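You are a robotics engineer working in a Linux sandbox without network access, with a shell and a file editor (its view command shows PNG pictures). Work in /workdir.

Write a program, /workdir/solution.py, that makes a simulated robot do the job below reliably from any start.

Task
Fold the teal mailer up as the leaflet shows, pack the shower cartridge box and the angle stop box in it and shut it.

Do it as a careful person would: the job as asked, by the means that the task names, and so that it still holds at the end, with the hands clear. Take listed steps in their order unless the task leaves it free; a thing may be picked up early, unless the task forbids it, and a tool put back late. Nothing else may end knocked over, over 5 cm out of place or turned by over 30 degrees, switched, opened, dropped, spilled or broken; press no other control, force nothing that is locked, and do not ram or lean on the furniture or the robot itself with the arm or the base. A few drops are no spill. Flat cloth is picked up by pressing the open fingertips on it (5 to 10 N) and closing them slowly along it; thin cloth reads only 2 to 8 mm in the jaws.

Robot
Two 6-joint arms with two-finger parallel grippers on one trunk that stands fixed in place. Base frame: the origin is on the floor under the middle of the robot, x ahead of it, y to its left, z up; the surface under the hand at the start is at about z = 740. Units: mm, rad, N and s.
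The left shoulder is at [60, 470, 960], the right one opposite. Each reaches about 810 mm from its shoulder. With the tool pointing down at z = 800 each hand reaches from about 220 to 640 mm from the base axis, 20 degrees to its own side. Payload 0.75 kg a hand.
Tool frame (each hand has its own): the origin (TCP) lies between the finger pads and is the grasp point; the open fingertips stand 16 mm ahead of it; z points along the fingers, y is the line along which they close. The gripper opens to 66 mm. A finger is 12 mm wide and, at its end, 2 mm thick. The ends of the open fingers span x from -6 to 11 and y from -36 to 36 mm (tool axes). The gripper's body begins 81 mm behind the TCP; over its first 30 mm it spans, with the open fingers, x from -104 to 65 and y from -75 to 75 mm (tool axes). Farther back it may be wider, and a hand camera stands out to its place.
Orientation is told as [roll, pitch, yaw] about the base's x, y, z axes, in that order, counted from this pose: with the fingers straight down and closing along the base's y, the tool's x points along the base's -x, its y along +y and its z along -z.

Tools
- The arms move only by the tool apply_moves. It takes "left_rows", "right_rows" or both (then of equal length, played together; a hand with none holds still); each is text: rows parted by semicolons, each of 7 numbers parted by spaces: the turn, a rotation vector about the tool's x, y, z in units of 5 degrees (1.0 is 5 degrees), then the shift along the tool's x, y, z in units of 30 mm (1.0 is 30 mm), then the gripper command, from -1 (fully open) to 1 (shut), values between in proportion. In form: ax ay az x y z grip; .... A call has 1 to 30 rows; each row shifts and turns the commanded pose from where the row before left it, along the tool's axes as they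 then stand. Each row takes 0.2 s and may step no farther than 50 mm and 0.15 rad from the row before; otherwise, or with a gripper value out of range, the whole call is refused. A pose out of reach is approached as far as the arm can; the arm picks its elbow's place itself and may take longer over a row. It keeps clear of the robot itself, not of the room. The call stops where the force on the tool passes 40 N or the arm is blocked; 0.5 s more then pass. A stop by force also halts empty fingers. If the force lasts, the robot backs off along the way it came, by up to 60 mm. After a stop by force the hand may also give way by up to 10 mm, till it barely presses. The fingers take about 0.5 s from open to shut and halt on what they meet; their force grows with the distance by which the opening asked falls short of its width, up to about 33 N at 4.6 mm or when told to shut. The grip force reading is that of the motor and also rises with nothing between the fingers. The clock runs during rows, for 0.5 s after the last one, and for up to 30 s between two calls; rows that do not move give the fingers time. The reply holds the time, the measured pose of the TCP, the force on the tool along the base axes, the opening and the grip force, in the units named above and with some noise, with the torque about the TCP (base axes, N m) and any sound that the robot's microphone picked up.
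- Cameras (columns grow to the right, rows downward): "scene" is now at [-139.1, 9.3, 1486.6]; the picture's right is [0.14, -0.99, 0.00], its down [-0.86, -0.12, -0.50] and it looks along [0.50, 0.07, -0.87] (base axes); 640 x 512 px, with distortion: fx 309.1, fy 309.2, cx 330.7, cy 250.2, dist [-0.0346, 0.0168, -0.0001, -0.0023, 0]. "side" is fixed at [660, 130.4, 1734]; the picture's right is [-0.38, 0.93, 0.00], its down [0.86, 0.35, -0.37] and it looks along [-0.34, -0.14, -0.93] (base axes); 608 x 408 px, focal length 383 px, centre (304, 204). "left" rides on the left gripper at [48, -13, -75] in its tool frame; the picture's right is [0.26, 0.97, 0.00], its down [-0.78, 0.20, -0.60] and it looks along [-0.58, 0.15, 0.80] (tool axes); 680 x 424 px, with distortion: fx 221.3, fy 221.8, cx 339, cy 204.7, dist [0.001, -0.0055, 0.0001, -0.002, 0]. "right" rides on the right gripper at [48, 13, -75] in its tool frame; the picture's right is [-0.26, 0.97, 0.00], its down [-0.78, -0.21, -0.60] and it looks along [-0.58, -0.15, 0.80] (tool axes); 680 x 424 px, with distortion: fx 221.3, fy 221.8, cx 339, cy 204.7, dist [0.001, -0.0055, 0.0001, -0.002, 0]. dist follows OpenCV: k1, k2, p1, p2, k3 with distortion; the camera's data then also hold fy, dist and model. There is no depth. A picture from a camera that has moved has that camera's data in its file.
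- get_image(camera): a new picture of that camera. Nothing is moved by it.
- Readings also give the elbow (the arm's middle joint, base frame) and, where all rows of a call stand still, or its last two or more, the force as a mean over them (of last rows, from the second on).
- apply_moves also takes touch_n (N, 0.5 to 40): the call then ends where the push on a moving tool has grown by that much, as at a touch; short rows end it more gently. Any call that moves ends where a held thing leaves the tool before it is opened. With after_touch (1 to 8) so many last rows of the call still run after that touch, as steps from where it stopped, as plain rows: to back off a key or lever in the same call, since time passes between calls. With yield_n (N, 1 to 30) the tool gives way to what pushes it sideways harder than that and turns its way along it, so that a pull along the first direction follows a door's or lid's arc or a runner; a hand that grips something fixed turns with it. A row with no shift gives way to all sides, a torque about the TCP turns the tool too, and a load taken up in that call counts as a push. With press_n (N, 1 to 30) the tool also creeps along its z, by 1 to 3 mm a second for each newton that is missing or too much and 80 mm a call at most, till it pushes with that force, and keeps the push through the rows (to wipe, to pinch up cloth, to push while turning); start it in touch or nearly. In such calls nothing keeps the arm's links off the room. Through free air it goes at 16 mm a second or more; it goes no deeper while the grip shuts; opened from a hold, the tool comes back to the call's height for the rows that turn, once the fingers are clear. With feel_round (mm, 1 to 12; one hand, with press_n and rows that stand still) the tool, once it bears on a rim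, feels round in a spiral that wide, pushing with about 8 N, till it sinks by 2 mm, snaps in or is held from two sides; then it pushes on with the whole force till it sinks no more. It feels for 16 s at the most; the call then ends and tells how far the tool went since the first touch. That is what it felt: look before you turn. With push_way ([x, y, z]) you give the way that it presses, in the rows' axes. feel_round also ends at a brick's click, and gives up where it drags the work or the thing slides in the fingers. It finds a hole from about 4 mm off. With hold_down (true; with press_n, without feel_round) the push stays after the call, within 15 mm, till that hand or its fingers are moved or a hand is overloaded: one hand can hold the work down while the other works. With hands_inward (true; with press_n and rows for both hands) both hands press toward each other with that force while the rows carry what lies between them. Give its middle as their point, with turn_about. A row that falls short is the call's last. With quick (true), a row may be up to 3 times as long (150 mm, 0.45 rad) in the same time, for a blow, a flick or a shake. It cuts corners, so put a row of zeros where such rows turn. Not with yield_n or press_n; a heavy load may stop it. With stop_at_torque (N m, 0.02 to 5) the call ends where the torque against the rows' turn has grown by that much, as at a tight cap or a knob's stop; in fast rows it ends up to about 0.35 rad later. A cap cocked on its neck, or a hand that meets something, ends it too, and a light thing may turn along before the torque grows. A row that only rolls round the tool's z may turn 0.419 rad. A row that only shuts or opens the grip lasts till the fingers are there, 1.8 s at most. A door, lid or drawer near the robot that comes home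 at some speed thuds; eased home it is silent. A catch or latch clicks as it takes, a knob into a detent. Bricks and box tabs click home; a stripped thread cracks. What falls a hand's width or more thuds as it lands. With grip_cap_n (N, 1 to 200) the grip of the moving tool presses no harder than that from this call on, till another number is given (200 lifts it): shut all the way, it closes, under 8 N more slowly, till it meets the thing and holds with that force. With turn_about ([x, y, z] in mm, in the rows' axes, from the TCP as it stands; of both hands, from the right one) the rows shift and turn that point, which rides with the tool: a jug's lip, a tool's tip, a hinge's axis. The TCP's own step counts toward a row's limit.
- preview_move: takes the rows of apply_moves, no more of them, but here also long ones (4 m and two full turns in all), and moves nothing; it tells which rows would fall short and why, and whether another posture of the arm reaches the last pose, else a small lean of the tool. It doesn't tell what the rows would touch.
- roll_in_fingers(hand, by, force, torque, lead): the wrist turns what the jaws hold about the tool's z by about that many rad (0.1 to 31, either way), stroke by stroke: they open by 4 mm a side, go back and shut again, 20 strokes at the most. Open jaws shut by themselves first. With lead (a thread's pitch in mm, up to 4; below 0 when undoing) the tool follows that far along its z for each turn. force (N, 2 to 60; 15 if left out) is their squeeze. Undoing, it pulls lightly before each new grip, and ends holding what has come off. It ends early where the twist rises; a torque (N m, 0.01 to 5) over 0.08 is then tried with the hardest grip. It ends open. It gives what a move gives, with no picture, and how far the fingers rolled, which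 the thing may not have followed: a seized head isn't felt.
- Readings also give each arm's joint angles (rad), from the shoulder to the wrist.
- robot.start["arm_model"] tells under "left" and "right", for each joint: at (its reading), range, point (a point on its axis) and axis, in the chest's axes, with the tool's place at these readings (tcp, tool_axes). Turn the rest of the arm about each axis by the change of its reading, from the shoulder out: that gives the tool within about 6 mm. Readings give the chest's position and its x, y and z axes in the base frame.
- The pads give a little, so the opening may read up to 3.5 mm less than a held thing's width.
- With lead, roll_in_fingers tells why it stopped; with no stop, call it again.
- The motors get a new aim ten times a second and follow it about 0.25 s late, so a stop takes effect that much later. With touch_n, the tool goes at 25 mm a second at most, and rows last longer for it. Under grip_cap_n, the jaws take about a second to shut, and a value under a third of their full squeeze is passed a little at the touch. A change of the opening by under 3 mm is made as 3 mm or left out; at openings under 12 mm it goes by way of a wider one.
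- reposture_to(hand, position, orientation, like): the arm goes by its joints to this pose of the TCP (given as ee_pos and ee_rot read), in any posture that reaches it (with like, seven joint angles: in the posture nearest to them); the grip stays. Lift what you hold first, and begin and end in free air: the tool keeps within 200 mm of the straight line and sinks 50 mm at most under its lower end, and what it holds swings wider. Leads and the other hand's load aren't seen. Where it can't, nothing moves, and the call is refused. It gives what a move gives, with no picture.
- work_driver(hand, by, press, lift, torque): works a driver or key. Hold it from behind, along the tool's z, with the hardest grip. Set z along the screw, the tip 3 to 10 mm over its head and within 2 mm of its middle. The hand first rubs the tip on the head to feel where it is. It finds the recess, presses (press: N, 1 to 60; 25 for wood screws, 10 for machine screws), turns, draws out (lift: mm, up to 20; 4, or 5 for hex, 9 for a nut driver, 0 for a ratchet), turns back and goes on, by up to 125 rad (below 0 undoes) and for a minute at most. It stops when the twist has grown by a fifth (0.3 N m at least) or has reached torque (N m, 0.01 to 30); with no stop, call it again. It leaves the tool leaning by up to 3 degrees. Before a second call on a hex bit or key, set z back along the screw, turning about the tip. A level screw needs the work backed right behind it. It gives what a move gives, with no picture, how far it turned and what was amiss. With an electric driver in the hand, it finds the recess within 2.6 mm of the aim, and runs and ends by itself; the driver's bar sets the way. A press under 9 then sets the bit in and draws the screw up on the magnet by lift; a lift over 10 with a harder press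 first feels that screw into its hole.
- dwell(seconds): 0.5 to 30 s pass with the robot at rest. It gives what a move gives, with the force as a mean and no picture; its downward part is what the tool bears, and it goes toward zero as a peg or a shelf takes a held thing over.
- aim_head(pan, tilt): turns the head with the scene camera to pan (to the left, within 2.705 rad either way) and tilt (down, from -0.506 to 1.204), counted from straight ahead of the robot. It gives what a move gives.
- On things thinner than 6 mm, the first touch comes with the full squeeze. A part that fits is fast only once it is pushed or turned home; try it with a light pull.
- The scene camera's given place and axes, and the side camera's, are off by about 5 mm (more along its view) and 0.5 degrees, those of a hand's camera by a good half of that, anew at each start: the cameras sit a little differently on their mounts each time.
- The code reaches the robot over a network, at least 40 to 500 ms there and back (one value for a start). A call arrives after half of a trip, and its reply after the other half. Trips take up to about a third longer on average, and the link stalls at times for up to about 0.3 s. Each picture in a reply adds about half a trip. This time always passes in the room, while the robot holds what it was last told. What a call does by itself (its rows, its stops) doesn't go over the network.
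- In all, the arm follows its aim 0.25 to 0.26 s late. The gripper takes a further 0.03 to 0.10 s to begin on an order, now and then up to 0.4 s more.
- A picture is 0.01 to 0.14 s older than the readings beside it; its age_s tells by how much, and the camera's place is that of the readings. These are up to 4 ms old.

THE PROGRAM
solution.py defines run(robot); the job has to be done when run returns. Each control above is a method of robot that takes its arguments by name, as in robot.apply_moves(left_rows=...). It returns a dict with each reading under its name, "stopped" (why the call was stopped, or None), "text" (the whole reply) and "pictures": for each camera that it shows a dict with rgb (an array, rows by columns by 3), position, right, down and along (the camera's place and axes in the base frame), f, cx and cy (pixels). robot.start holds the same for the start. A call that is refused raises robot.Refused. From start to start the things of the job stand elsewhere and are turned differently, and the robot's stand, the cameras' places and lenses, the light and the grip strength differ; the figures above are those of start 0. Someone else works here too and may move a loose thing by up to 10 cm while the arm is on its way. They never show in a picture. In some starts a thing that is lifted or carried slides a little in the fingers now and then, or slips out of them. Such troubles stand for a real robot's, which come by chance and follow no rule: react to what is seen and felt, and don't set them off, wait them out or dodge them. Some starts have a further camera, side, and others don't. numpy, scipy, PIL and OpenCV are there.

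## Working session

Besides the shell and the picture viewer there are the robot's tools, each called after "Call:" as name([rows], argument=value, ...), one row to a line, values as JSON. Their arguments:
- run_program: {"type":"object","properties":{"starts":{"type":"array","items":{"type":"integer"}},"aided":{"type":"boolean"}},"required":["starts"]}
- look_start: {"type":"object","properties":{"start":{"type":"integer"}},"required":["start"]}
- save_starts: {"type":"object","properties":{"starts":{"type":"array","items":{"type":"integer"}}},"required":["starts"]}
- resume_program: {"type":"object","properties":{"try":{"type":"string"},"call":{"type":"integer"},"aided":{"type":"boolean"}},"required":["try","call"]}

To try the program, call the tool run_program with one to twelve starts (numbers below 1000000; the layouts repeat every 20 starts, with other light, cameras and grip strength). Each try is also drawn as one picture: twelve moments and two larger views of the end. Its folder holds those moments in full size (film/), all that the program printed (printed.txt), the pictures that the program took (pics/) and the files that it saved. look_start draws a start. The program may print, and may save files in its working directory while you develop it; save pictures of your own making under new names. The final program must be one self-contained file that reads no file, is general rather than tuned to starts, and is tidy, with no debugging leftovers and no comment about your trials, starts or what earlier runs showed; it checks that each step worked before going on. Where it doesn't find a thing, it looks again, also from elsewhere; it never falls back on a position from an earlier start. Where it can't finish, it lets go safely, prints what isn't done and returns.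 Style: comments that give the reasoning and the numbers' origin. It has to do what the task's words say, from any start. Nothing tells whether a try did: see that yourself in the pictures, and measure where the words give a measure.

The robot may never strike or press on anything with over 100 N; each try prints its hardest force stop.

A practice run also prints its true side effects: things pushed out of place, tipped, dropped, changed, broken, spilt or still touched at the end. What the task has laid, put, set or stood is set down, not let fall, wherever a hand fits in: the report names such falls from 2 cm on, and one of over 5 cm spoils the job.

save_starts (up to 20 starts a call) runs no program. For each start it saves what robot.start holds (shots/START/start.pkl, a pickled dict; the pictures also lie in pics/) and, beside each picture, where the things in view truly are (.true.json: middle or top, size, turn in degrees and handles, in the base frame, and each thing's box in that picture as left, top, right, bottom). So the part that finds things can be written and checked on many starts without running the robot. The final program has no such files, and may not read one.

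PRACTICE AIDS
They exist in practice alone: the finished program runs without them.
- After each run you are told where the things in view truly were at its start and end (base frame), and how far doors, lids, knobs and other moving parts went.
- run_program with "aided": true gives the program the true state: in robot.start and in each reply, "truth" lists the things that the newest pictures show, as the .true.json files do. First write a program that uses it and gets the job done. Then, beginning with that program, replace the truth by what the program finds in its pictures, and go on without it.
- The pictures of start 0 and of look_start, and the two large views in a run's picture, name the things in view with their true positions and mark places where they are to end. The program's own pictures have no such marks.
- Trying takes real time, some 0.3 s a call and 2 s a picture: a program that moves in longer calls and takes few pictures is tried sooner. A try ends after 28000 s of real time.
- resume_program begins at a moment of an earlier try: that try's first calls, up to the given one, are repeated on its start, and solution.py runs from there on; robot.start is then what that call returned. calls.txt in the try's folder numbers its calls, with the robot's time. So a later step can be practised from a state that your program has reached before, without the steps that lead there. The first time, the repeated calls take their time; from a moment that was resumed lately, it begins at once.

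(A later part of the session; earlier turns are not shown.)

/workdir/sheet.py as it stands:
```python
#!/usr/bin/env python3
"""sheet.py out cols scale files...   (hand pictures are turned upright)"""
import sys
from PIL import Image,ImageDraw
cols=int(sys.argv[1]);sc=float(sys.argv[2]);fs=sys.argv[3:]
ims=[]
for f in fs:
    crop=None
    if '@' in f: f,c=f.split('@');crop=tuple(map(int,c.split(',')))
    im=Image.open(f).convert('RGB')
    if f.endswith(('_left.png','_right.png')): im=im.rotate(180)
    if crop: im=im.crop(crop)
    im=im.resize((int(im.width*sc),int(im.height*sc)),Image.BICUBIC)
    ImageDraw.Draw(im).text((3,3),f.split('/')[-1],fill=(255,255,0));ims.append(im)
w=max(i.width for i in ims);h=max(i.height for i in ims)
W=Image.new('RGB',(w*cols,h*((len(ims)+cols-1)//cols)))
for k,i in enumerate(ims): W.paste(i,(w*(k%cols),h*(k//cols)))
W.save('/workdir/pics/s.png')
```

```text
truly, at the start (base frame, mm): teal mailer middle [356.0, 101.0, 741.0], turned 138.0 degrees; shower cartridge box middle [375.0, 328.0, 757.0], turned 42.0 degrees; teal mailer inside top [353.0, 98.0, 743.0], turned 138.0 degrees; angle stop box middle [331.0, -380.0, 756.0], turned -178.0 degrees; teal mailer right front ear middle [323.0, 232.0, 741.0], turned to -0.0 degrees (shut 90.0, open 0.0); teal mailer front wall middle [407.0, 158.0, 741.0], turned to 0.0 degrees (shut 90.0, open 0.0); teal mailer right outer wall middle [267.0, 180.0, 741.0], turned to -0.0 degrees (shut 90.0, open 0.0); teal mailer right wall top middle [246.0, 199.0, 741.0], turned to 0.0 degrees (shut 90.0, open 0.0); teal mailer right inner wall middle [225.0, 218.0, 741.0], turned to 0.0 degrees (shut 90.0, open 0.0); teal mailer right back ear middle [222.0, 119.0, 741.0], turned to 0.0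 degrees (shut 90.0, open 0.0); teal mailer back wall middle [305.0, 43.0, 741.0], turned to -0.0 degrees (shut 90.0, open 0.0); teal mailer left front ear middle [490.0, 83.0, 741.0], turned to -0.0 degrees (shut 90.0, open 0.0); teal mailer left lid wing middle [329.0, -80.0, 741.0], turned to 0.0 degrees (shut 90.0, open 0.0); teal mailer lid middle [255.0, -13.0, 741.0], turned to -0.0 degrees (shut 90.0, open 0.0); teal mailer left outer wall middle [445.0, 22.0, 741.0], turned to -0.0 degrees (shut 90.0, open 0.0); teal mailer tuck flap middle [207.0, -66.0, 741.0], turned to -0.0 degrees (shut 90.0, open 0.0)
truly, at the end (base frame, mm): teal mailer middle [349.0, -9.0, 741.0], turned -89.0 degrees; teal mailer inside top [353.0, -9.0, 743.0], turned -89.0 degrees; angle stop box middle [354.0, -56.0, 759.0], turned 2.0 degrees; turned post middle [380.0, -685.0, 805.0], turned -90.0 degrees; teal mailer right wall top middle [351.0, -100.0, 792.0], turned to 94.9 degrees (shut 90.0, open 0.0); ball finial middle [260.0, -690.0, 762.0], turned -90.0 degrees; teal mailer right outer wall middle [352.0, -103.0, 767.0], turned to 89.5 degrees (shut 90.0, open 0.0); teal mailer right front ear middle [322.0, -100.0, 766.0], turned to 89.4 degrees (shut 90.0, open 0.0); teal mailer left wall top middle [347.0, 81.0, 792.0], turned to 94.8 degrees (shut 90.0, open 0.0); teal mailer right inner wall middle [351.0, -96.0, 767.0], turned to 84.3 degrees (shut 90.0, open 0.0); teal mailer right lid wing middle [352.0, -91.0, 772.0], turned to 90.9 degrees (shut 90.0, open 0.0); teal mailer right back ear middle [380.0, -99.0, 765.0], turned to 89.4 degrees (shut 90.0, open 0.0); teal mailer left outer wall middle [347.0, 84.0, 767.0], turned to 89.5 degrees (shut 90.0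, open 0.0); teal mailer left front ear middle [318.0, 80.0, 766.0], turned to 89.4 degrees (shut 90.0, open 0.0); teal mailer left back ear middle [376.0, 81.0, 765.0], turned to 89.4 degrees (shut 90.0, open 0.0); teal mailer left inner wall middle [347.0, 77.0, 767.0], turned to 84.4 degrees (shut 90.0, open 0.0)
truly, parts that move: teal mailer right front ear turns from 90 (shut) to 0 (open) degrees: -0 at the start, -4.5 to 144.8 on the way, 89.4 at the end; teal mailer front wall turns from 90 (shut) to 0 (open) degrees: 0 at the start, 0 to 136.7 on the way, 89.2 at the end; teal mailer right outer wall turns from 90 (shut) to 0 (open) degrees: -0 at the start, -0.1 to 95.3 on the way, 89.5 at the end; teal mailer right wall top turns from 90 (shut) to 0 (open) degrees: 0 at the start, 0 to 98.3 on the way, 94.9 at the end; teal mailer right inner wall turns from 90 (shut) to 0 (open) degrees: 0 at the start, 0 to 109.9 on the way, 84.3 at the end; teal mailer right back ear turns from 90 (shut) to 0 (open) degrees: 0 at the start, -0.8 to 149.5 on the way, 89.4 at the end; teal mailer back wall turns from 90 (shut) to 0 (open) degrees: -0 at the start, -0 to 91.5 on the way, 91.3 at the end; teal mailer left front ear turns from 90 (shut) to 0 (open) degrees: -0 at the start, -4.6 to 149.8 on the way, 89.4 at the end
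putting the shower cartridge box aside
putting the angle stop box aside
placing the blank
placing the blank
placing the blank
placing the blank
lifting the front wall
lifting the front wall
raising the front wall
lifting the back wall
raising the back wall
folding the right ears in
folding the left ears in
lifting the edge of the right side
raising the right outer wall
rolling the right inner wall in
lifting the edge of the left side
putting the mailer back
lifting the edge of the left side
raising the left outer wall
putting the mailer back
rolling the left inner wall in
packing the shower cartridge box
packing the angle stop box
folding the right wing
folding the left wing
tucking the lid in
tucking the lid in
tucking the lid in
pressing the lid home
Done: the mailer is folded, packed and shut.

start 3015: the program ran to its end; ended at 1592 s after 610 calls; force stops 0; side effects: none; picture: runs/067_start3015/film.png
truly, at the start (base frame, mm): teal mailer middle [433.0, 12.0, 741.0], turned 174.0 degrees; shower cartridge box middle [408.0, 243.0, 757.0], turned 36.0 degrees; teal mailer inside top [433.0, 8.0, 743.0], turned 174.0 degrees; angle stop box middle [388.0, -328.0, 756.0], turned 77.0 degrees; teal mailer right front ear middle [330.0, 99.0, 741.0], turned to -0.0 degrees (shut 90.0, open 0.0); teal mailer right outer wall middle [315.0, 25.0, 741.0], turned to -0.0 degrees (shut 90.0, open 0.0); teal mailer front wall middle [442.0, 88.0, 741.0], turned to 0.0 degrees (shut 90.0, open 0.0); teal mailer right wall top middle [286.0, 28.0, 741.0], turned to -0.0 degrees (shut 90.0, open 0.0); teal mailer right inner wall middle [258.0, 31.0, 741.0], turned to 0.0 degrees (shut 90.0, open 0.0); teal mailer tuck flap middle [408.0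, -211.0, 741.0], turned to -0.0 degrees (shut 90.0, open 0.0); teal mailer right back ear middle [313.0, -51.0, 741.0], turned to 0.0 degrees (shut 90.0, open 0.0); teal mailer lid middle [416.0, -140.0, 741.0], turned to -0.0 degrees (shut 90.0, open 0.0); teal mailer right lid wing middle [316.0, -130.0, 741.0], turned to 0.0 degrees (shut 90.0, open 0.0); teal mailer back wall middle [424.0, -65.0, 741.0], turned to -0.0 degrees (shut 90.0, open 0.0); teal mailer left front ear middle [553.0, 74.0, 741.0], turned to -0.0 degrees (shut 90.0, open 0.0); teal mailer left lid wing middle [515.0, -152.0, 741.0], turned to 0.0 degrees (shut 90.0, open 0.0)
truly, at the end (base frame, mm): teal mailer middle [357.0, -4.0, 741.0], turned -94.0 degrees; shower cartridge box middle [363.0, 28.0, 760.0], turned -92.0 degrees; teal mailer inside top [361.0, -4.0, 743.0], turned -94.0 degrees; angle stop box middle [356.0, -50.0, 759.0], turned 177.0 degrees; turned post middle [380.0, -635.0, 805.0], turned -90.0 degrees; ball finial middle [260.0, -640.0, 762.0], turned -90.0 degrees; turned post middle [340.0, -705.0, 805.0], turned -90.0 degrees; teal mailer left wall top middle [364.0, 86.0, 792.0], turned to 94.8 degrees (shut 90.0, open 0.0); teal mailer right wall top middle [351.0, -94.0, 792.0], turned to 94.9 degrees (shut 90.0, open 0.0); teal mailer left outer wall middle [364.0, 89.0, 767.0], turned to 89.5 degrees (shut 90.0, open 0.0); teal mailer left front ear middle [334.0, 88.0, 766.0], turned to 89.4 degrees (shut 90.0, open 0.0); teal mailer left inner wall middle [364.0, 82.0, 767.0], turned to 84.4 degrees (shut 90.0, open 0.0); teal mailer left lid wing middle [364.0, 78.0, 772.0], turned to 90.4 degrees (shut 90.0, open 0.0); teal mailer right outer wall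 middle [351.0, -97.0, 767.0], turned to 89.5 degrees (shut 90.0, open 0.0); teal mailer left back ear middle [392.0, 84.0, 765.0], turned to 89.4 degrees (shut 90.0, open 0.0); teal mailer right front ear middle [321.0, -92.0, 766.0], turned to 89.4 degrees (shut 90.0, open 0.0)
truly, parts that move: teal mailer right front ear turns from 90 (shut) to 0 (open) degrees: -0 at the start, -3.1 to 148.4 on the way, 89.4 at the end; teal mailer right outer wall turns from 90 (shut) to 0 (open) degrees: -0 at the start, -0.1 to 96.6 on the way, 89.5 at the end; teal mailer front wall turns from 90 (shut) to 0 (open) degrees: 0 at the start, 0 to 136 on the way, 89.2 at the end; teal mailer right wall top turns from 90 (shut) to 0 (open) degrees: -0 at the start, -0 to 97.5 on the way, 94.9 at the end; teal mailer right inner wall turns from 90 (shut) to 0 (open) degrees: 0 at the start, 0 to 109.2 on the way, 84.2 at the end; teal mailer tuck flap turns from 90 (shut) to 0 (open) degrees: -0 at the start, -16.8 to 114.6 on the way, 88.2 at the end; teal mailer right back ear turns from 90 (shut) to 0 (open) degrees: 0 at the start, -1.4 to 149 on the way, 89.4 at the end; teal mailer lid turns from 90 (shut) to 0 (open) degrees: -0 at the start, -7.2 to 91.3 on the way, 91.3 at the end
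putting the shower cartridge box aside
putting the angle stop box aside
placing the blank
placing the blank
placing the blank
placing the blank
lifting the front wall
lifting the front wall
raising the front wall
lifting the back wall
raising the back wall
folding the right ears in
folding the left ears in
lifting the edge of the right side
raising the right outer wall
rolling the right inner wall in
lifting the edge of the left side
raising the left outer wall
rolling the left inner wall in
packing the shower cartridge box
packing the angle stop box
folding the right wing
folding the left wing
tucking the lid in
tucking the lid in
tucking the lid in
pressing the lid home
Done: the mailer is folded, packed and shut.

start 3017: the program ran to its end; ended at 1823 s after 628 calls; force stops 0; side effects: none; picture: runs/067_start3017/film.png
truly, at the start (base frame, mm): teal mailer middle [425.0, -11.0, 741.0], turned 143.0 degrees; shower cartridge box middle [545.0, 338.0, 757.0], turned 106.0 degrees; teal mailer inside top [423.0, -14.0, 743.0], turned 143.0 degrees; angle stop box middle [374.0, -317.0, 756.0], turned 60.0 degrees; teal mailer left lid wing middle [414.0, -194.0, 741.0], turned to 0.0 degrees (shut 90.0, open 0.0); teal mailer lid middle [334.0, -133.0, 741.0], turned to -0.0 degrees (shut 90.0, open 0.0); teal mailer tuck flap middle [292.0, -191.0, 741.0], turned to -0.0 degrees (shut 90.0, open 0.0); teal mailer left back ear middle [470.0, -139.0, 741.0], turned to 0.0 degrees (shut 90.0, open 0.0); teal mailer back wall middle [379.0, -73.0, 741.0], turned to -0.0 degrees (shut 90.0, open 0.0); teal mailer right inner wall middle [284.0, 94.0, 741.0], turned to 0.0 degrees (shut 90.0, open 0.0); teal mailer right front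 ear middle [380.0, 117.0, 741.0], turned to -0.0 degrees (shut 90.0, open 0.0); teal mailer right wall top middle [307.0, 77.0, 741.0], turned to -0.0 degrees (shut 90.0, open 0.0); teal mailer right outer wall middle [330.0, 60.0, 741.0], turned to -0.0 degrees (shut 90.0, open 0.0); teal mailer right lid wing middle [253.0, -74.0, 741.0], turned to 0.0 degrees (shut 90.0, open 0.0); teal mailer right back ear middle [290.0, -5.0, 741.0], turned to 0.0 degrees (shut 90.0, open 0.0); teal mailer left outer wall middle [521.0, -82.0, 741.0], turned to -0.0 degrees (shut 90.0, open 0.0)
truly, at the end (base frame, mm): teal mailer middle [355.0, -4.0, 742.0], turned -91.0 degrees; shower cartridge box middle [360.0, 28.0, 760.0], turned -94.0 degrees; teal mailer inside top [359.0, -4.0, 743.0], turned -91.0 degrees; angle stop box middle [356.0, -47.0, 759.0], turned 179.0 degrees; turned post middle [380.0, -585.0, 805.0], turned -90.0 degrees; ball finial middle [260.0, -590.0, 762.0], turned -90.0 degrees; turned post middle [340.0, -655.0, 805.0], turned -90.0 degrees; teal mailer right wall top middle [355.0, -94.0, 792.0], turned to 95.0 degrees (shut 90.0, open 0.0); teal mailer left wall top middle [356.0, 86.0, 792.0], turned to 94.8 degrees (shut 90.0, open 0.0); teal mailer right outer wall middle [355.0, -98.0, 767.0], turned to 89.5 degrees (shut 90.0, open 0.0); teal mailer right front ear middle [325.0, -94.0, 766.0], turned to 89.4 degrees (shut 90.0, open 0.0); teal mailer left outer wall middle [356.0, 90.0, 767.0], turned to 89.5 degrees (shut 90.0, open 0.0); teal mailer right inner wall middle [355.0, -90.0, 767.0], turned to 84.2 degrees (shut 90.0, open 0.0); teal mailer right back ear middle [383.0, -94.0, 765.0], turned to 89.4 degrees (shut 90.0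, open 0.0); teal mailer left front ear middle [327.0, 86.0, 766.0], turned to 89.4 degrees (shut 90.0, open 0.0); teal mailer right lid wing middle [355.0, -86.0, 772.0], turned to 91.2 degrees (shut 90.0, open 0.0)
truly, parts that move: teal mailer left lid wing turns from 90 (shut) to 0 (open) degrees: 0 at the start, 0 to 152.7 on the way, 90.6 at the end; teal mailer lid turns from 90 (shut) to 0 (open) degrees: -0 at the start, -5.7 to 91.4 on the way, 91.4 at the end; teal mailer tuck flap turns from 90 (shut) to 0 (open) degrees: -0 at the start, -18.3 to 116 on the way, 88.1 at the end; teal mailer left back ear turns from 90 (shut) to 0 (open) degrees: 0 at the start, -2.8 to 141.1 on the way, 89.4 at the end; teal mailer back wall turns from 90 (shut) to 0 (open) degrees: -0 at the start, -0 to 91.5 on the way, 91.2 at the end; teal mailer right inner wall turns from 90 (shut) to 0 (open) degrees: 0 at the start, 0 to 109.7 on the way, 84.2 at the end; teal mailer right front ear turns from 90 (shut) to 0 (open) degrees: -0 at the start, -3.3 to 146 on the way, 89.4 at the end; teal mailer right wall top turns from 90 (shut) to 0 (open) degrees: -0 at the start, -0 to 98.9 on the way, 95 at the end
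putting the shower cartridge box aside
putting the angle stop box aside
placing the blank
placing the blank
placing the blank
placing the blank
lifting the front wall
lifting the front wall
raising the front wall
lifting the back wall
raising the back wall
folding the right ears in
folding the left ears in
lifting the edge of the right side
raising the right outer wall
rolling the right inner wall in
lifting the edge of the left side
raising the left outer wall
rolling the left inner wall in
packing the shower cartridge box
packing the angle stop box
folding the right wing
putting the mailer back
folding the left wing
tucking the lid in
tucking the lid in
tucking the lid in
pressing the lid home
Done: the mailer is folded, packed and shut.

start 3018: the program ran to its end; ended at 1685 s after 648 calls; force stops 0; side effects: none; picture: runs/067_start3018/film.png
truly, at the start (base frame, mm): teal mailer middle [443.0, 106.0, 741.0], turned 144.0 degrees; shower cartridge box middle [368.0, 300.0, 757.0], turned -139.0 degrees; teal mailer inside top [440.0, 102.0, 743.0], turned 144.0 degrees; angle stop box middle [496.0, -334.0, 756.0], turned 35.0 degrees; teal mailer tuck flap middle [310.0, -75.0, 741.0], turned to -0.0 degrees (shut 90.0, open 0.0); teal mailer lid middle [353.0, -17.0, 741.0], turned to -0.0 degrees (shut 90.0, open 0.0); teal mailer right lid wing middle [271.0, 41.0, 741.0], turned to 0.0 degrees (shut 90.0, open 0.0); teal mailer left lid wing middle [433.0, -77.0, 741.0], turned to 0.0 degrees (shut 90.0, open 0.0); teal mailer back wall middle [397.0, 43.0, 741.0], turned to -0.0 degrees (shut 90.0, open 0.0); teal mailer right back ear middle [308.0, 111.0, 741.0], turned to 0.0 degrees (shut 90.0, open 0.0); teal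 mailer right front ear middle [397.0, 233.0, 741.0], turned to -0.0 degrees (shut 90.0, open 0.0); teal mailer right wall top middle [323.0, 193.0, 741.0], turned to -0.0 degrees (shut 90.0, open 0.0); teal mailer right outer wall middle [347.0, 176.0, 741.0], turned to -0.0 degrees (shut 90.0, open 0.0); teal mailer right inner wall middle [301.0, 210.0, 741.0], turned to 0.0 degrees (shut 90.0, open 0.0); teal mailer left back ear middle [488.0, -22.0, 741.0], turned to 0.0 degrees (shut 90.0, open 0.0); teal mailer front wall middle [488.0, 168.0, 741.0], turned to 0.0 degrees (shut 90.0, open 0.0)
truly, at the end (base frame, mm): teal mailer middle [356.0, -6.0, 741.0], turned -92.0 degrees; shower cartridge box middle [361.0, 26.0, 760.0], turned 88.0 degrees; teal mailer inside top [360.0, -6.0, 743.0], turned -92.0 degrees; angle stop box middle [350.0, -52.0, 759.0], turned 178.0 degrees; turned post middle [430.0, -635.0, 805.0], turned -90.0 degrees; ball finial middle [310.0, -640.0, 762.0], turned -90.0 degrees; turned post middle [390.0, -705.0, 805.0], turned -90.0 degrees; teal mailer right wall top middle [352.0, -96.0, 792.0], turned to 94.9 degrees (shut 90.0, open 0.0); teal mailer left wall top middle [359.0, 84.0, 792.0], turned to 94.8 degrees (shut 90.0, open 0.0); teal mailer right outer wall middle [352.0, -99.0, 767.0], turned to 89.5 degrees (shut 90.0, open 0.0); teal mailer right front ear middle [323.0, -95.0, 766.0], turned to 89.4 degrees (shut 90.0, open 0.0); teal mailer left outer wall middle [359.0, 88.0, 767.0], turned to 89.5 degrees (shut 90.0, open 0.0); teal mailer right back ear middle [381.0, -97.0, 765.0], turned to 89.4 degrees (shut 90.0, open 0.0); teal mailer right inner wall middle [352.0, -92.0, 767.0], turned to 84.3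 degrees (shut 90.0, open 0.0); teal mailer left front ear middle [330.0, 85.0, 766.0], turned to 89.4 degrees (shut 90.0, open 0.0); teal mailer right lid wing middle [353.0, -87.0, 772.0], turned to 91.1 degrees (shut 90.0, open 0.0)
truly, parts that move: teal mailer tuck flap turns from 90 (shut) to 0 (open) degrees: -0 at the start, -17.4 to 119.4 on the way, 88.2 at the end; teal mailer lid turns from 90 (shut) to 0 (open) degrees: -0 at the start, -7.6 to 91.3 on the way, 91.3 at the end; teal mailer right lid wing turns from 90 (shut) to 0 (open) degrees: 0 at the start, -0.1 to 152.9 on the way, 91.1 at the end; teal mailer left lid wing turns from 90 (shut) to 0 (open) degrees: 0 at the start, -0.6 to 151.9 on the way, 90.6 at the end; teal mailer back wall turns from 90 (shut) to 0 (open) degrees: -0 at the start, -0 to 91.5 on the way, 91.3 at the end; teal mailer right back ear turns from 90 (shut) to 0 (open) degrees: 0 at the start, -0.7 to 148.6 on the way, 89.4 at the end; teal mailer right front ear turns from 90 (shut) to 0 (open) degrees: -0 at the start, -4.4 to 147.9 on the way, 89.4 at the end; teal mailer right wall top turns from 90 (shut) to 0 (open) degrees: -0 at the start, -0.1 to 98.5 on the way, 94.9 at the end
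putting the shower cartridge box aside
putting the angle stop box aside
placing the blank
placing the blank
placing the blank
placing the blank
lifting the front wall
lifting the front wall
raising the front wall
lifting the back wall
raising the back wall
folding the right ears in
folding the left ears in
lifting the edge of the right side
raising the right outer wall
rolling the right inner wall in
lifting the edge of the left side
raising the left outer wall
rolling the left inner wall in
packing the shower cartridge box
packing the angle stop box
folding the right wing
folding the left wing
tucking the lid in
tucking the lid in
tucking the lid in
pressing the lid home
Done: the mailer is folded, packed and shut.

start 3019: the program ran to its end; ended at 1579 s after 617 calls; force stops 0; side effects: none; picture: runs/067_start3019/film.png
truly, at the start (base frame, mm): teal mailer middle [430.0, -120.0, 741.0], turned -19.0 degrees; shower cartridge box middle [469.0, 285.0, 757.0], turned 58.0 degrees; teal mailer inside top [432.0, -117.0, 743.0], turned -19.0 degrees; angle stop box middle [503.0, -298.0, 756.0], turned 28.0 degrees; teal mailer front wall middle [406.0, -193.0, 741.0], turned to 0.0 degrees (shut 90.0, open 0.0); teal mailer left front ear middle [300.0, -156.0, 741.0], turned to -0.0 degrees (shut 90.0, open 0.0); teal mailer left outer wall middle [318.0, -82.0, 741.0], turned to -0.0 degrees (shut 90.0, open 0.0); teal mailer left wall top middle [290.0, -73.0, 741.0], turned to -0.0 degrees (shut 90.0, open 0.0); teal mailer right front ear middle [512.0, -228.0, 741.0], turned to -0.0 degrees (shut 90.0, open 0.0); teal mailer left lid wing middle [385.0, 57.0, 741.0], turned to 0.0 degrees (shut 90.0, open 0.0); teal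 mailer left inner wall middle [264.0, -64.0, 741.0], turned to 0.0 degrees (shut 90.0, open 0.0); teal mailer left back ear middle [348.0, -13.0, 741.0], turned to 0.0 degrees (shut 90.0, open 0.0); teal mailer back wall middle [455.0, -47.0, 741.0], turned to -0.0 degrees (shut 90.0, open 0.0); teal mailer right outer wall middle [543.0, -159.0, 741.0], turned to -0.0 degrees (shut 90.0, open 0.0); teal mailer lid middle [479.0, 24.0, 741.0], turned to -0.0 degrees (shut 90.0, open 0.0); teal mailer right wall top middle [570.0, -168.0, 741.0], turned to -0.0 degrees (shut 90.0, open 0.0)
truly, at the end (base frame, mm): teal mailer middle [346.0, -5.0, 742.0], turned -89.0 degrees; shower cartridge box middle [349.0, 30.0, 760.0], turned -90.0 degrees; teal mailer inside top [350.0, -5.0, 743.0], turned -89.0 degrees; angle stop box middle [349.0, -47.0, 759.0], turned 180.0 degrees; turned post middle [380.0, -685.0, 805.0], turned -90.0 degrees; ball finial middle [260.0, -690.0, 762.0], turned -90.0 degrees; teal mailer right wall top middle [348.0, -95.0, 792.0], turned to 95.0 degrees (shut 90.0, open 0.0); teal mailer left wall top middle [345.0, 85.0, 792.0], turned to 94.8 degrees (shut 90.0, open 0.0); teal mailer right outer wall middle [348.0, -98.0, 767.0], turned to 89.5 degrees (shut 90.0, open 0.0); teal mailer right front ear middle [318.0, -95.0, 766.0], turned to 89.4 degrees (shut 90.0, open 0.0); teal mailer right inner wall middle [348.0, -91.0, 767.0], turned to 84.2 degrees (shut 90.0, open 0.0); teal mailer right back ear middle [376.0, -95.0, 765.0], turned to 89.4 degrees (shut 90.0, open 0.0); teal mailer right lid wing middle [348.0, -87.0, 772.0], turned to 91.2 degrees (shut 90.0, open 0.0); teal mailer left outer wall middle [345.0, 89.0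, 767.0], turned to 89.5 degrees (shut 90.0, open 0.0); teal mailer left front ear middle [316.0, 85.0, 766.0], turned to 89.4 degrees (shut 90.0, open 0.0); teal mailer left back ear middle [374.0, 86.0, 765.0], turned to 89.4 degrees (shut 90.0, open 0.0)
truly, parts that move: teal mailer front wall turns from 90 (shut) to 0 (open) degrees: 0 at the start, 0 to 135.9 on the way, 89.3 at the end; teal mailer left front ear turns from 90 (shut) to 0 (open) degrees: -0 at the start, -2.9 to 148 on the way, 89.4 at the end; teal mailer left outer wall turns from 90 (shut) to 0 (open) degrees: -0 at the start, -0.1 to 90.5 on the way, 89.5 at the end; teal mailer left wall top turns from 90 (shut) to 0 (open) degrees: -0 at the start, -0 to 98.2 on the way, 94.8 at the end; teal mailer right front ear turns from 90 (shut) to 0 (open) degrees: -0 at the start, -2.9 to 148.4 on the way, 89.4 at the end; teal mailer left lid wing turns from 90 (shut) to 0 (open) degrees: 0 at the start, 0 to 151.7 on the way, 90.8 at the end; teal mailer left inner wall turns from 90 (shut) to 0 (open) degrees: 0 at the start, 0 to 105.1 on the way, 84.3 at the end; teal mailer left back ear turns from 90 (shut) to 0 (open) degrees: 0 at the start, -4.7 to 142 on the way, 89.4 at the end
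putting the shower cartridge box aside
putting the angle stop box aside
placing the blank
placing the blank
placing the blank
lifting the front wall
lifting the front wall
raising the front wall
lifting the back wall
raising the back wall
folding the right ears in
folding the left ears in
lifting the edge of the right side
raising the right outer wall
rolling the right inner wall in
lifting the edge of the left side
raising the left outer wall
rolling the left inner wall in
packing the shower cartridge box
packing the angle stop box
folding the right wing
folding the left wing
tucking the lid in
tucking the lid in
tucking the lid in
pressing the lid home
Done: the mailer is folded, packed and shut.
```

```bash
cd /workdir; cmp solution.py old/final_067.py && cmp solution.py runs/067_start3001/solution.py && echo same
F=""; for r in runs/067_*; do for h in left right; do F="$F $(ls $r/pics/*_$h.png | tail -1)@190,130,490,400"; done; done; python3 sheet.py 6 0.85 $F; cp pics/s.png pics/s1.png
F=""; for r in runs/067_*; do n=4; [ $r = runs/067_start3009 ] && n=5; F="$F $(ls $r/pics/*_scene.png | tail -$n | head -1)@250,110,470,290"; done; python3 sheet.py 4 1.6 $F; cp pics/s.png pics/s2.png
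ls runs/067_start3005/pics | grep png | tail -45 | tr '\n' ' '
```

```text
same
401_right.png 426_scene.png 427_left.png 428_right.png 436_scene.png 437_left.png 438_right.png 440_scene.png 446_left.png 456_left.png 458_left.png 465_scene.png 466_left.png 467_right.png 469_scene.png 472_right.png 477_right.png 490_scene.png 491_left.png 492_right.png 494_scene.png 498_right.png 507_right.png 509_right.png 518_scene.png 519_left.png 520_right.png 542_scene.png 543_left.png 544_right.png 562_scene.png 563_left.png 564_right.png 585_scene.png 586_left.png 587_right.png 611_scene.png 612_left.png 613_right.png 656_scene.png 657_left.png 658_right.png 673_scene.png 674_left.png 675_right.png 
```

View /workdir/pics/s1.png

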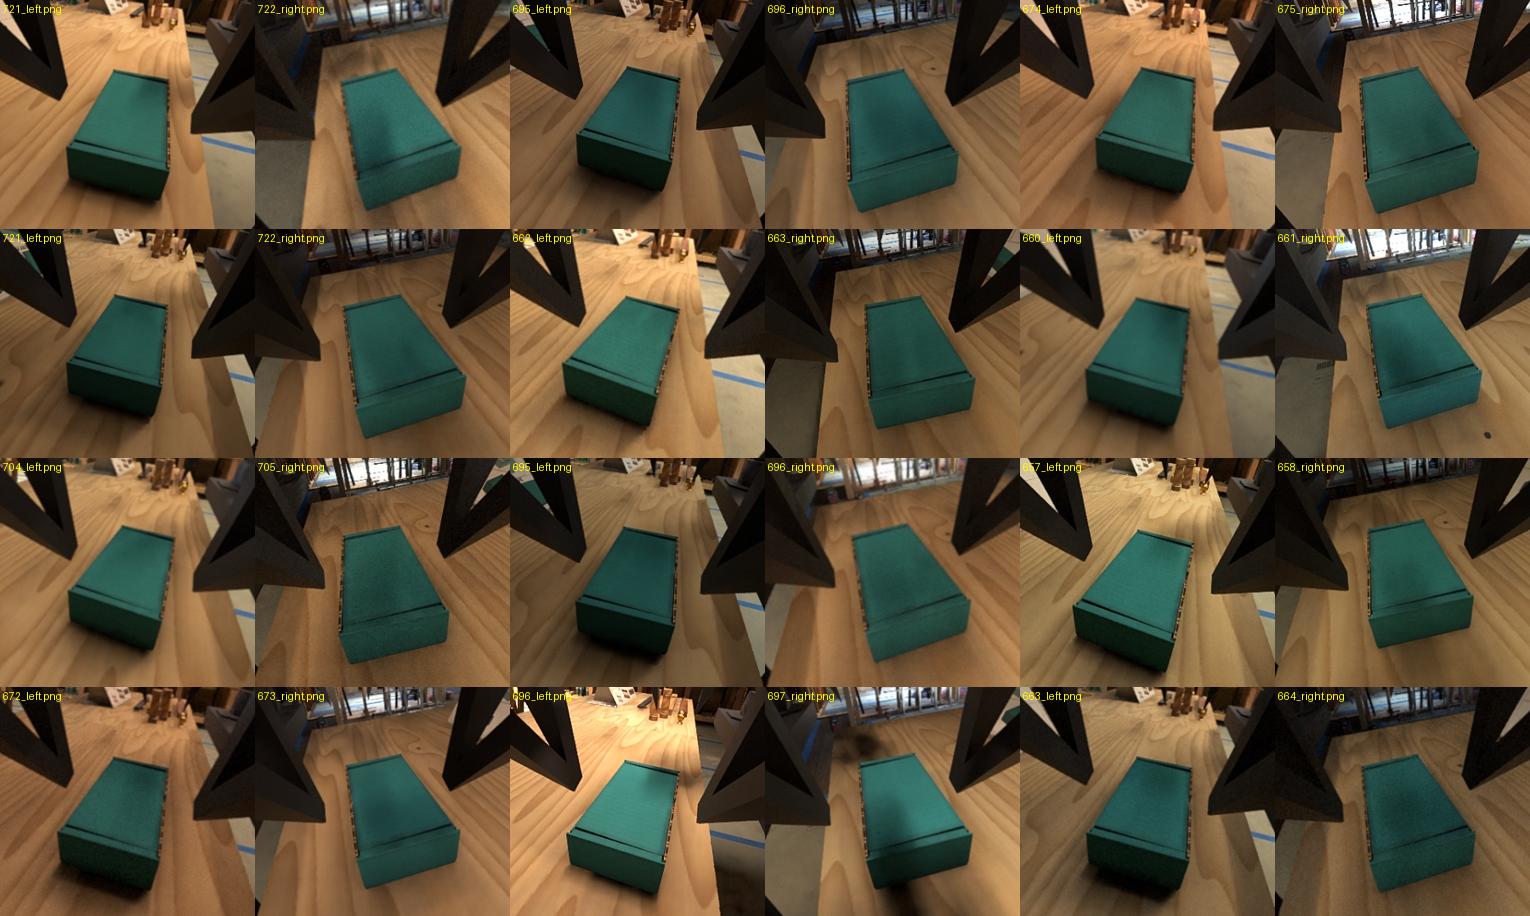

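View /workdir/pics/s2.png

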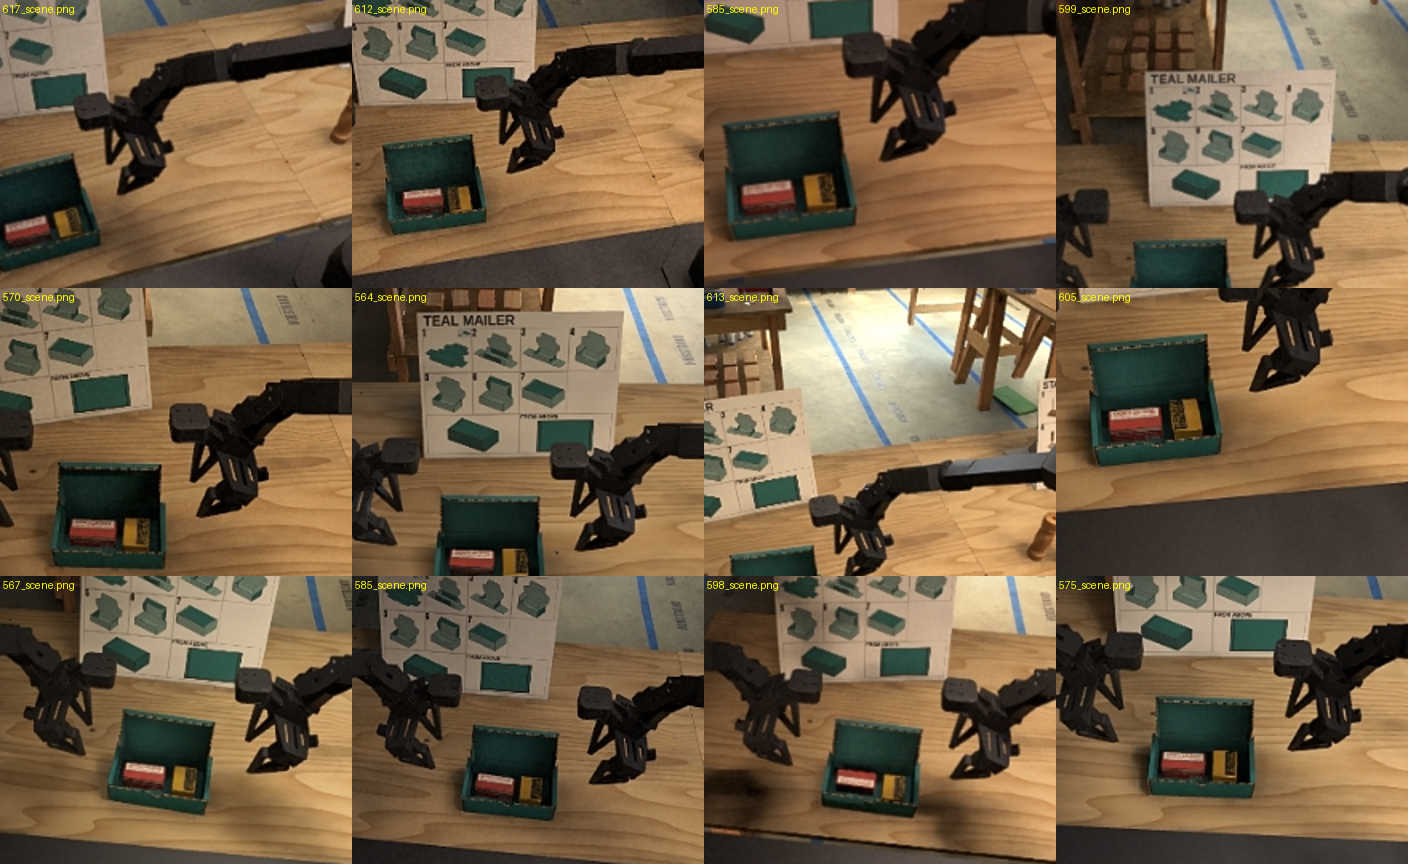

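```bash
cd /workdir && R=runs/067_start; python3 sheet.py 4 0.75 ${R}3009/pics/599_scene.png@100,150,560,512 ${R}3013/pics/613_scene.png@60,150,520,512 ${R}3005/pics/469_scene.png@140,60,600,422 ${R}3005/pics/472_right.png@110,40,570,424 ${R}3005/pics/477_right.png@110,40,570,424 ${R}3005/pics/490_scene.png@140,60,600,422 ${R}3005/pics/494_scene.png@140,60,600,422 ${R}3005/pics/518_scene.png@140,60,600,422; grep -n "def put_in" -B42 -A22 solution.py | cut -c1-150; grep -c "" ${R}3005/calls.txt; awk '$1+0>=436 && $1+0<=460' ${R}3005/calls.txt | cut -c1-160
```

```text
1516-
1517-    def look_in_hand(self, arm):
1518-        """See whether the box has slid in the fingers."""
1519-        box, (tcp, R) = arm.load, arm.true_pose()
1520-        box.p, box.R = tcp + R @ arm.tip, R @ box.in_hand
1521-        if box.find_held(self.sight.view(arm.hand), tcp, R):
1522-            self.note_grip(arm)
1523-
1524-    def landing(self, arm, spot):
1525-        """Where the held box's middle must go to touch down and then settle flat on this spot."""
1526-        box = arm.load
1527-        R = arm.R @ box.in_hand
1528-        corners = box.corners(np.zeros(3), R)
1529-        foot = corners[corners[:, 2].argmin()]
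1530-        axis = np.cross(R[:, 2], EZ) + 1e-9
1531-        settled = rot(axis, np.degrees(np.arcsin(min(np.linalg.norm(axis), 1)))) @ foot
1532-        return spot + settled * vec(1, 1, 0) - foot
1533-
1534-    def set_down(self, arm, spot):
1535-        """Lower the held box until it stands on this spot, and only then open."""
1536-        box = arm.load
1537-        self.look_in_hand(arm)
1538-        p = self.landing(arm, spot)
1539-        self.carry(arm, [dict(p=p + 9 * EZ, step=6)], within=1.5)
1540-        self.carry(arm, [dict(p=p + 0.5 * EZ, step=2)])
1541-        arm.load = None
1542-        arm.work_with(TIP)
1543-        arm.follow([dict(opening=box.size[1] + 8, n=4)])
1544-        back = -arm.R[:, 2]
1545-        arm.fly([dict(p=arm.p + 25 * back, step=5), dict(p=arm.p + 25 * back + 70 * EZ)])
1546-
1547-    def put_aside(self, box, arm):
1548-        self.pick(box, arm)
1549-        self.carry(arm, arm.swing_way(arm.p, self.upright(arm, arm.p, EY)))
1550-        self.set_down(arm, WAITING_SPOTS[arm.hand])
1551-
1552-    def make_room(self, box, arm):
1553-        """Hands reach in low from the sides, so each box waits on a spot that they do not pass."""
1554-        self.locate(box, arm)
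1555-        self.repeat(f'putting the {box.name} aside', lambda slack: np.linalg.norm((box.p - WAITING_SPOTS[arm.hand])[:2]) < 35 + 15 * slack,
1556-                    lambda: self.put_aside(box, arm), 4, look=lambda: self.locate(box, arm))
1557-
1558:    def put_in(self, box, arm, x, closing):
1559-        """Set a box down inside, x from the middle, the fingers closing along that axis of the mailer."""
1560-        sight, side = self.sight, arm.side
1561-        self.locate(box, arm)
1562-        self.pick(box, arm)
1563-        X, Y, _ = sight.axes()
1564-        # The hand leans away from the upright lid and turns its bulky part away from it.
1565-        R = frame(rot(X, 18) @ -EZ, sight.axes()[closing])
1566-        R = max((R, R @ rot(EZ, 180)), key=lambda R: R[:, 0] @ (Y + side * X))
1567-        self.carry(arm, arm.swing_way(arm.p, frame(-EZ, rot(EZ, -15 * side) @ R[:, 1])))
1568-        self.carry(arm, [dict(p=sight.point(side * 185, -10, box.size[2] / 2 + 26), R=R, step=14)], within=2)
1569-        self.look_in_hand(arm)
1570-        spot = sight.point(x, 2, CARD)
1571-        p = self.landing(arm, spot)
1572-        # In one go over the wall, which is 54 mm high, and down again.
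1573-        self.carry(arm, [dict(p=np.r_[arm.p[:2], p[2] + 61], step=14), dict(p=p + 61 * EZ, step=14), dict(n=2), dict(p=p + 18 * EZ, step=10)])
1574-        self.set_down(arm, spot)
1575-        arm.fly([dict(p=sight.point(side * 190, -10, 130))])
1576-
1577-    def packed(self, box):
1578-        # The space that leaves room for the wings, the tuck flap and the lid.
1579-        return box.lies_within(self.views, self.sight.centre() + block((-78, 78), (-44, 48), (CARD, 46)) @ self.sight.axes())
1580-
630
436 1069.4 s get_image
437 1071.1 s apply_moves
438 1074.2 s apply_moves
439 1075.5 s apply_moves
440 1076.6 s apply_moves
441 1083.4 s apply_moves
442 1088.7 s apply_moves
443 1091.8 s apply_moves
444 1093.5 s apply_moves
445 1095.4 s apply_moves
446 1097.2 s apply_moves
447 1098.5 s apply_moves
448 1104.4 s apply_moves
449 1104.6 s get_image
450 1105.0 s get_image
451 1105.3 s get_image
452 1112.1 s apply_moves
453 1112.3 s get_image
454 1115.8 s apply_moves
455 1117.1 s apply_moves
456 1118.0 s apply_moves
457 1118.2 s get_image
458 1119.9 s apply_moves
459 1123.0 s apply_moves
460 1124.3 s apply_moves
```

View /workdir/pics/s.png

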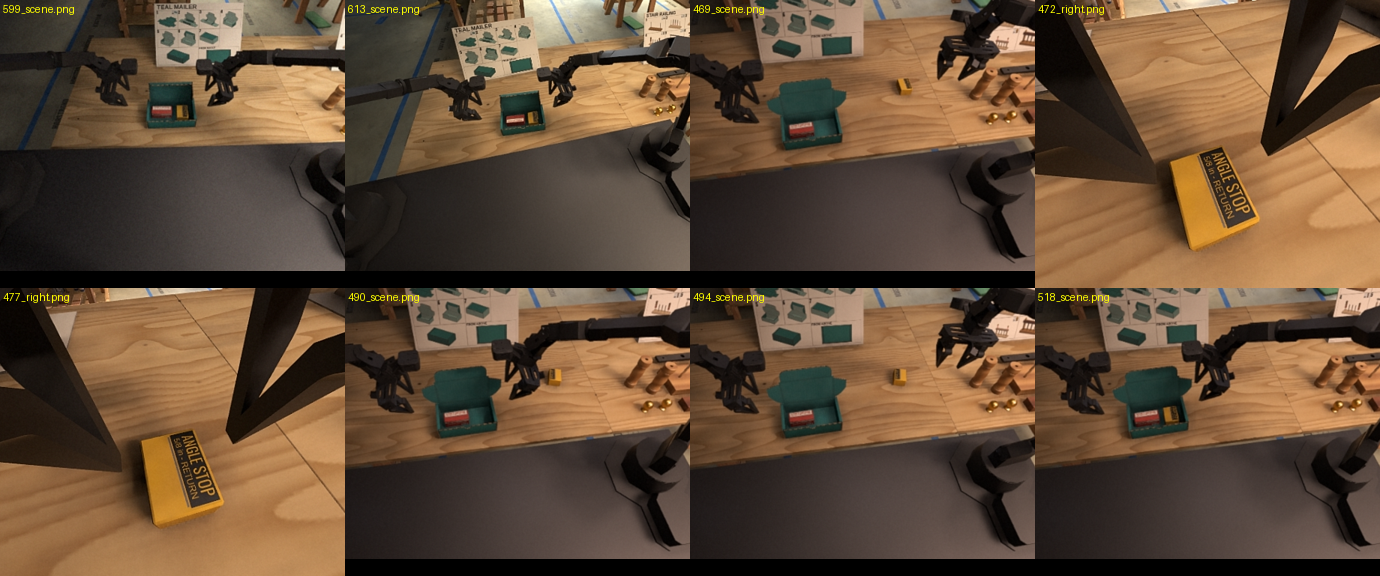

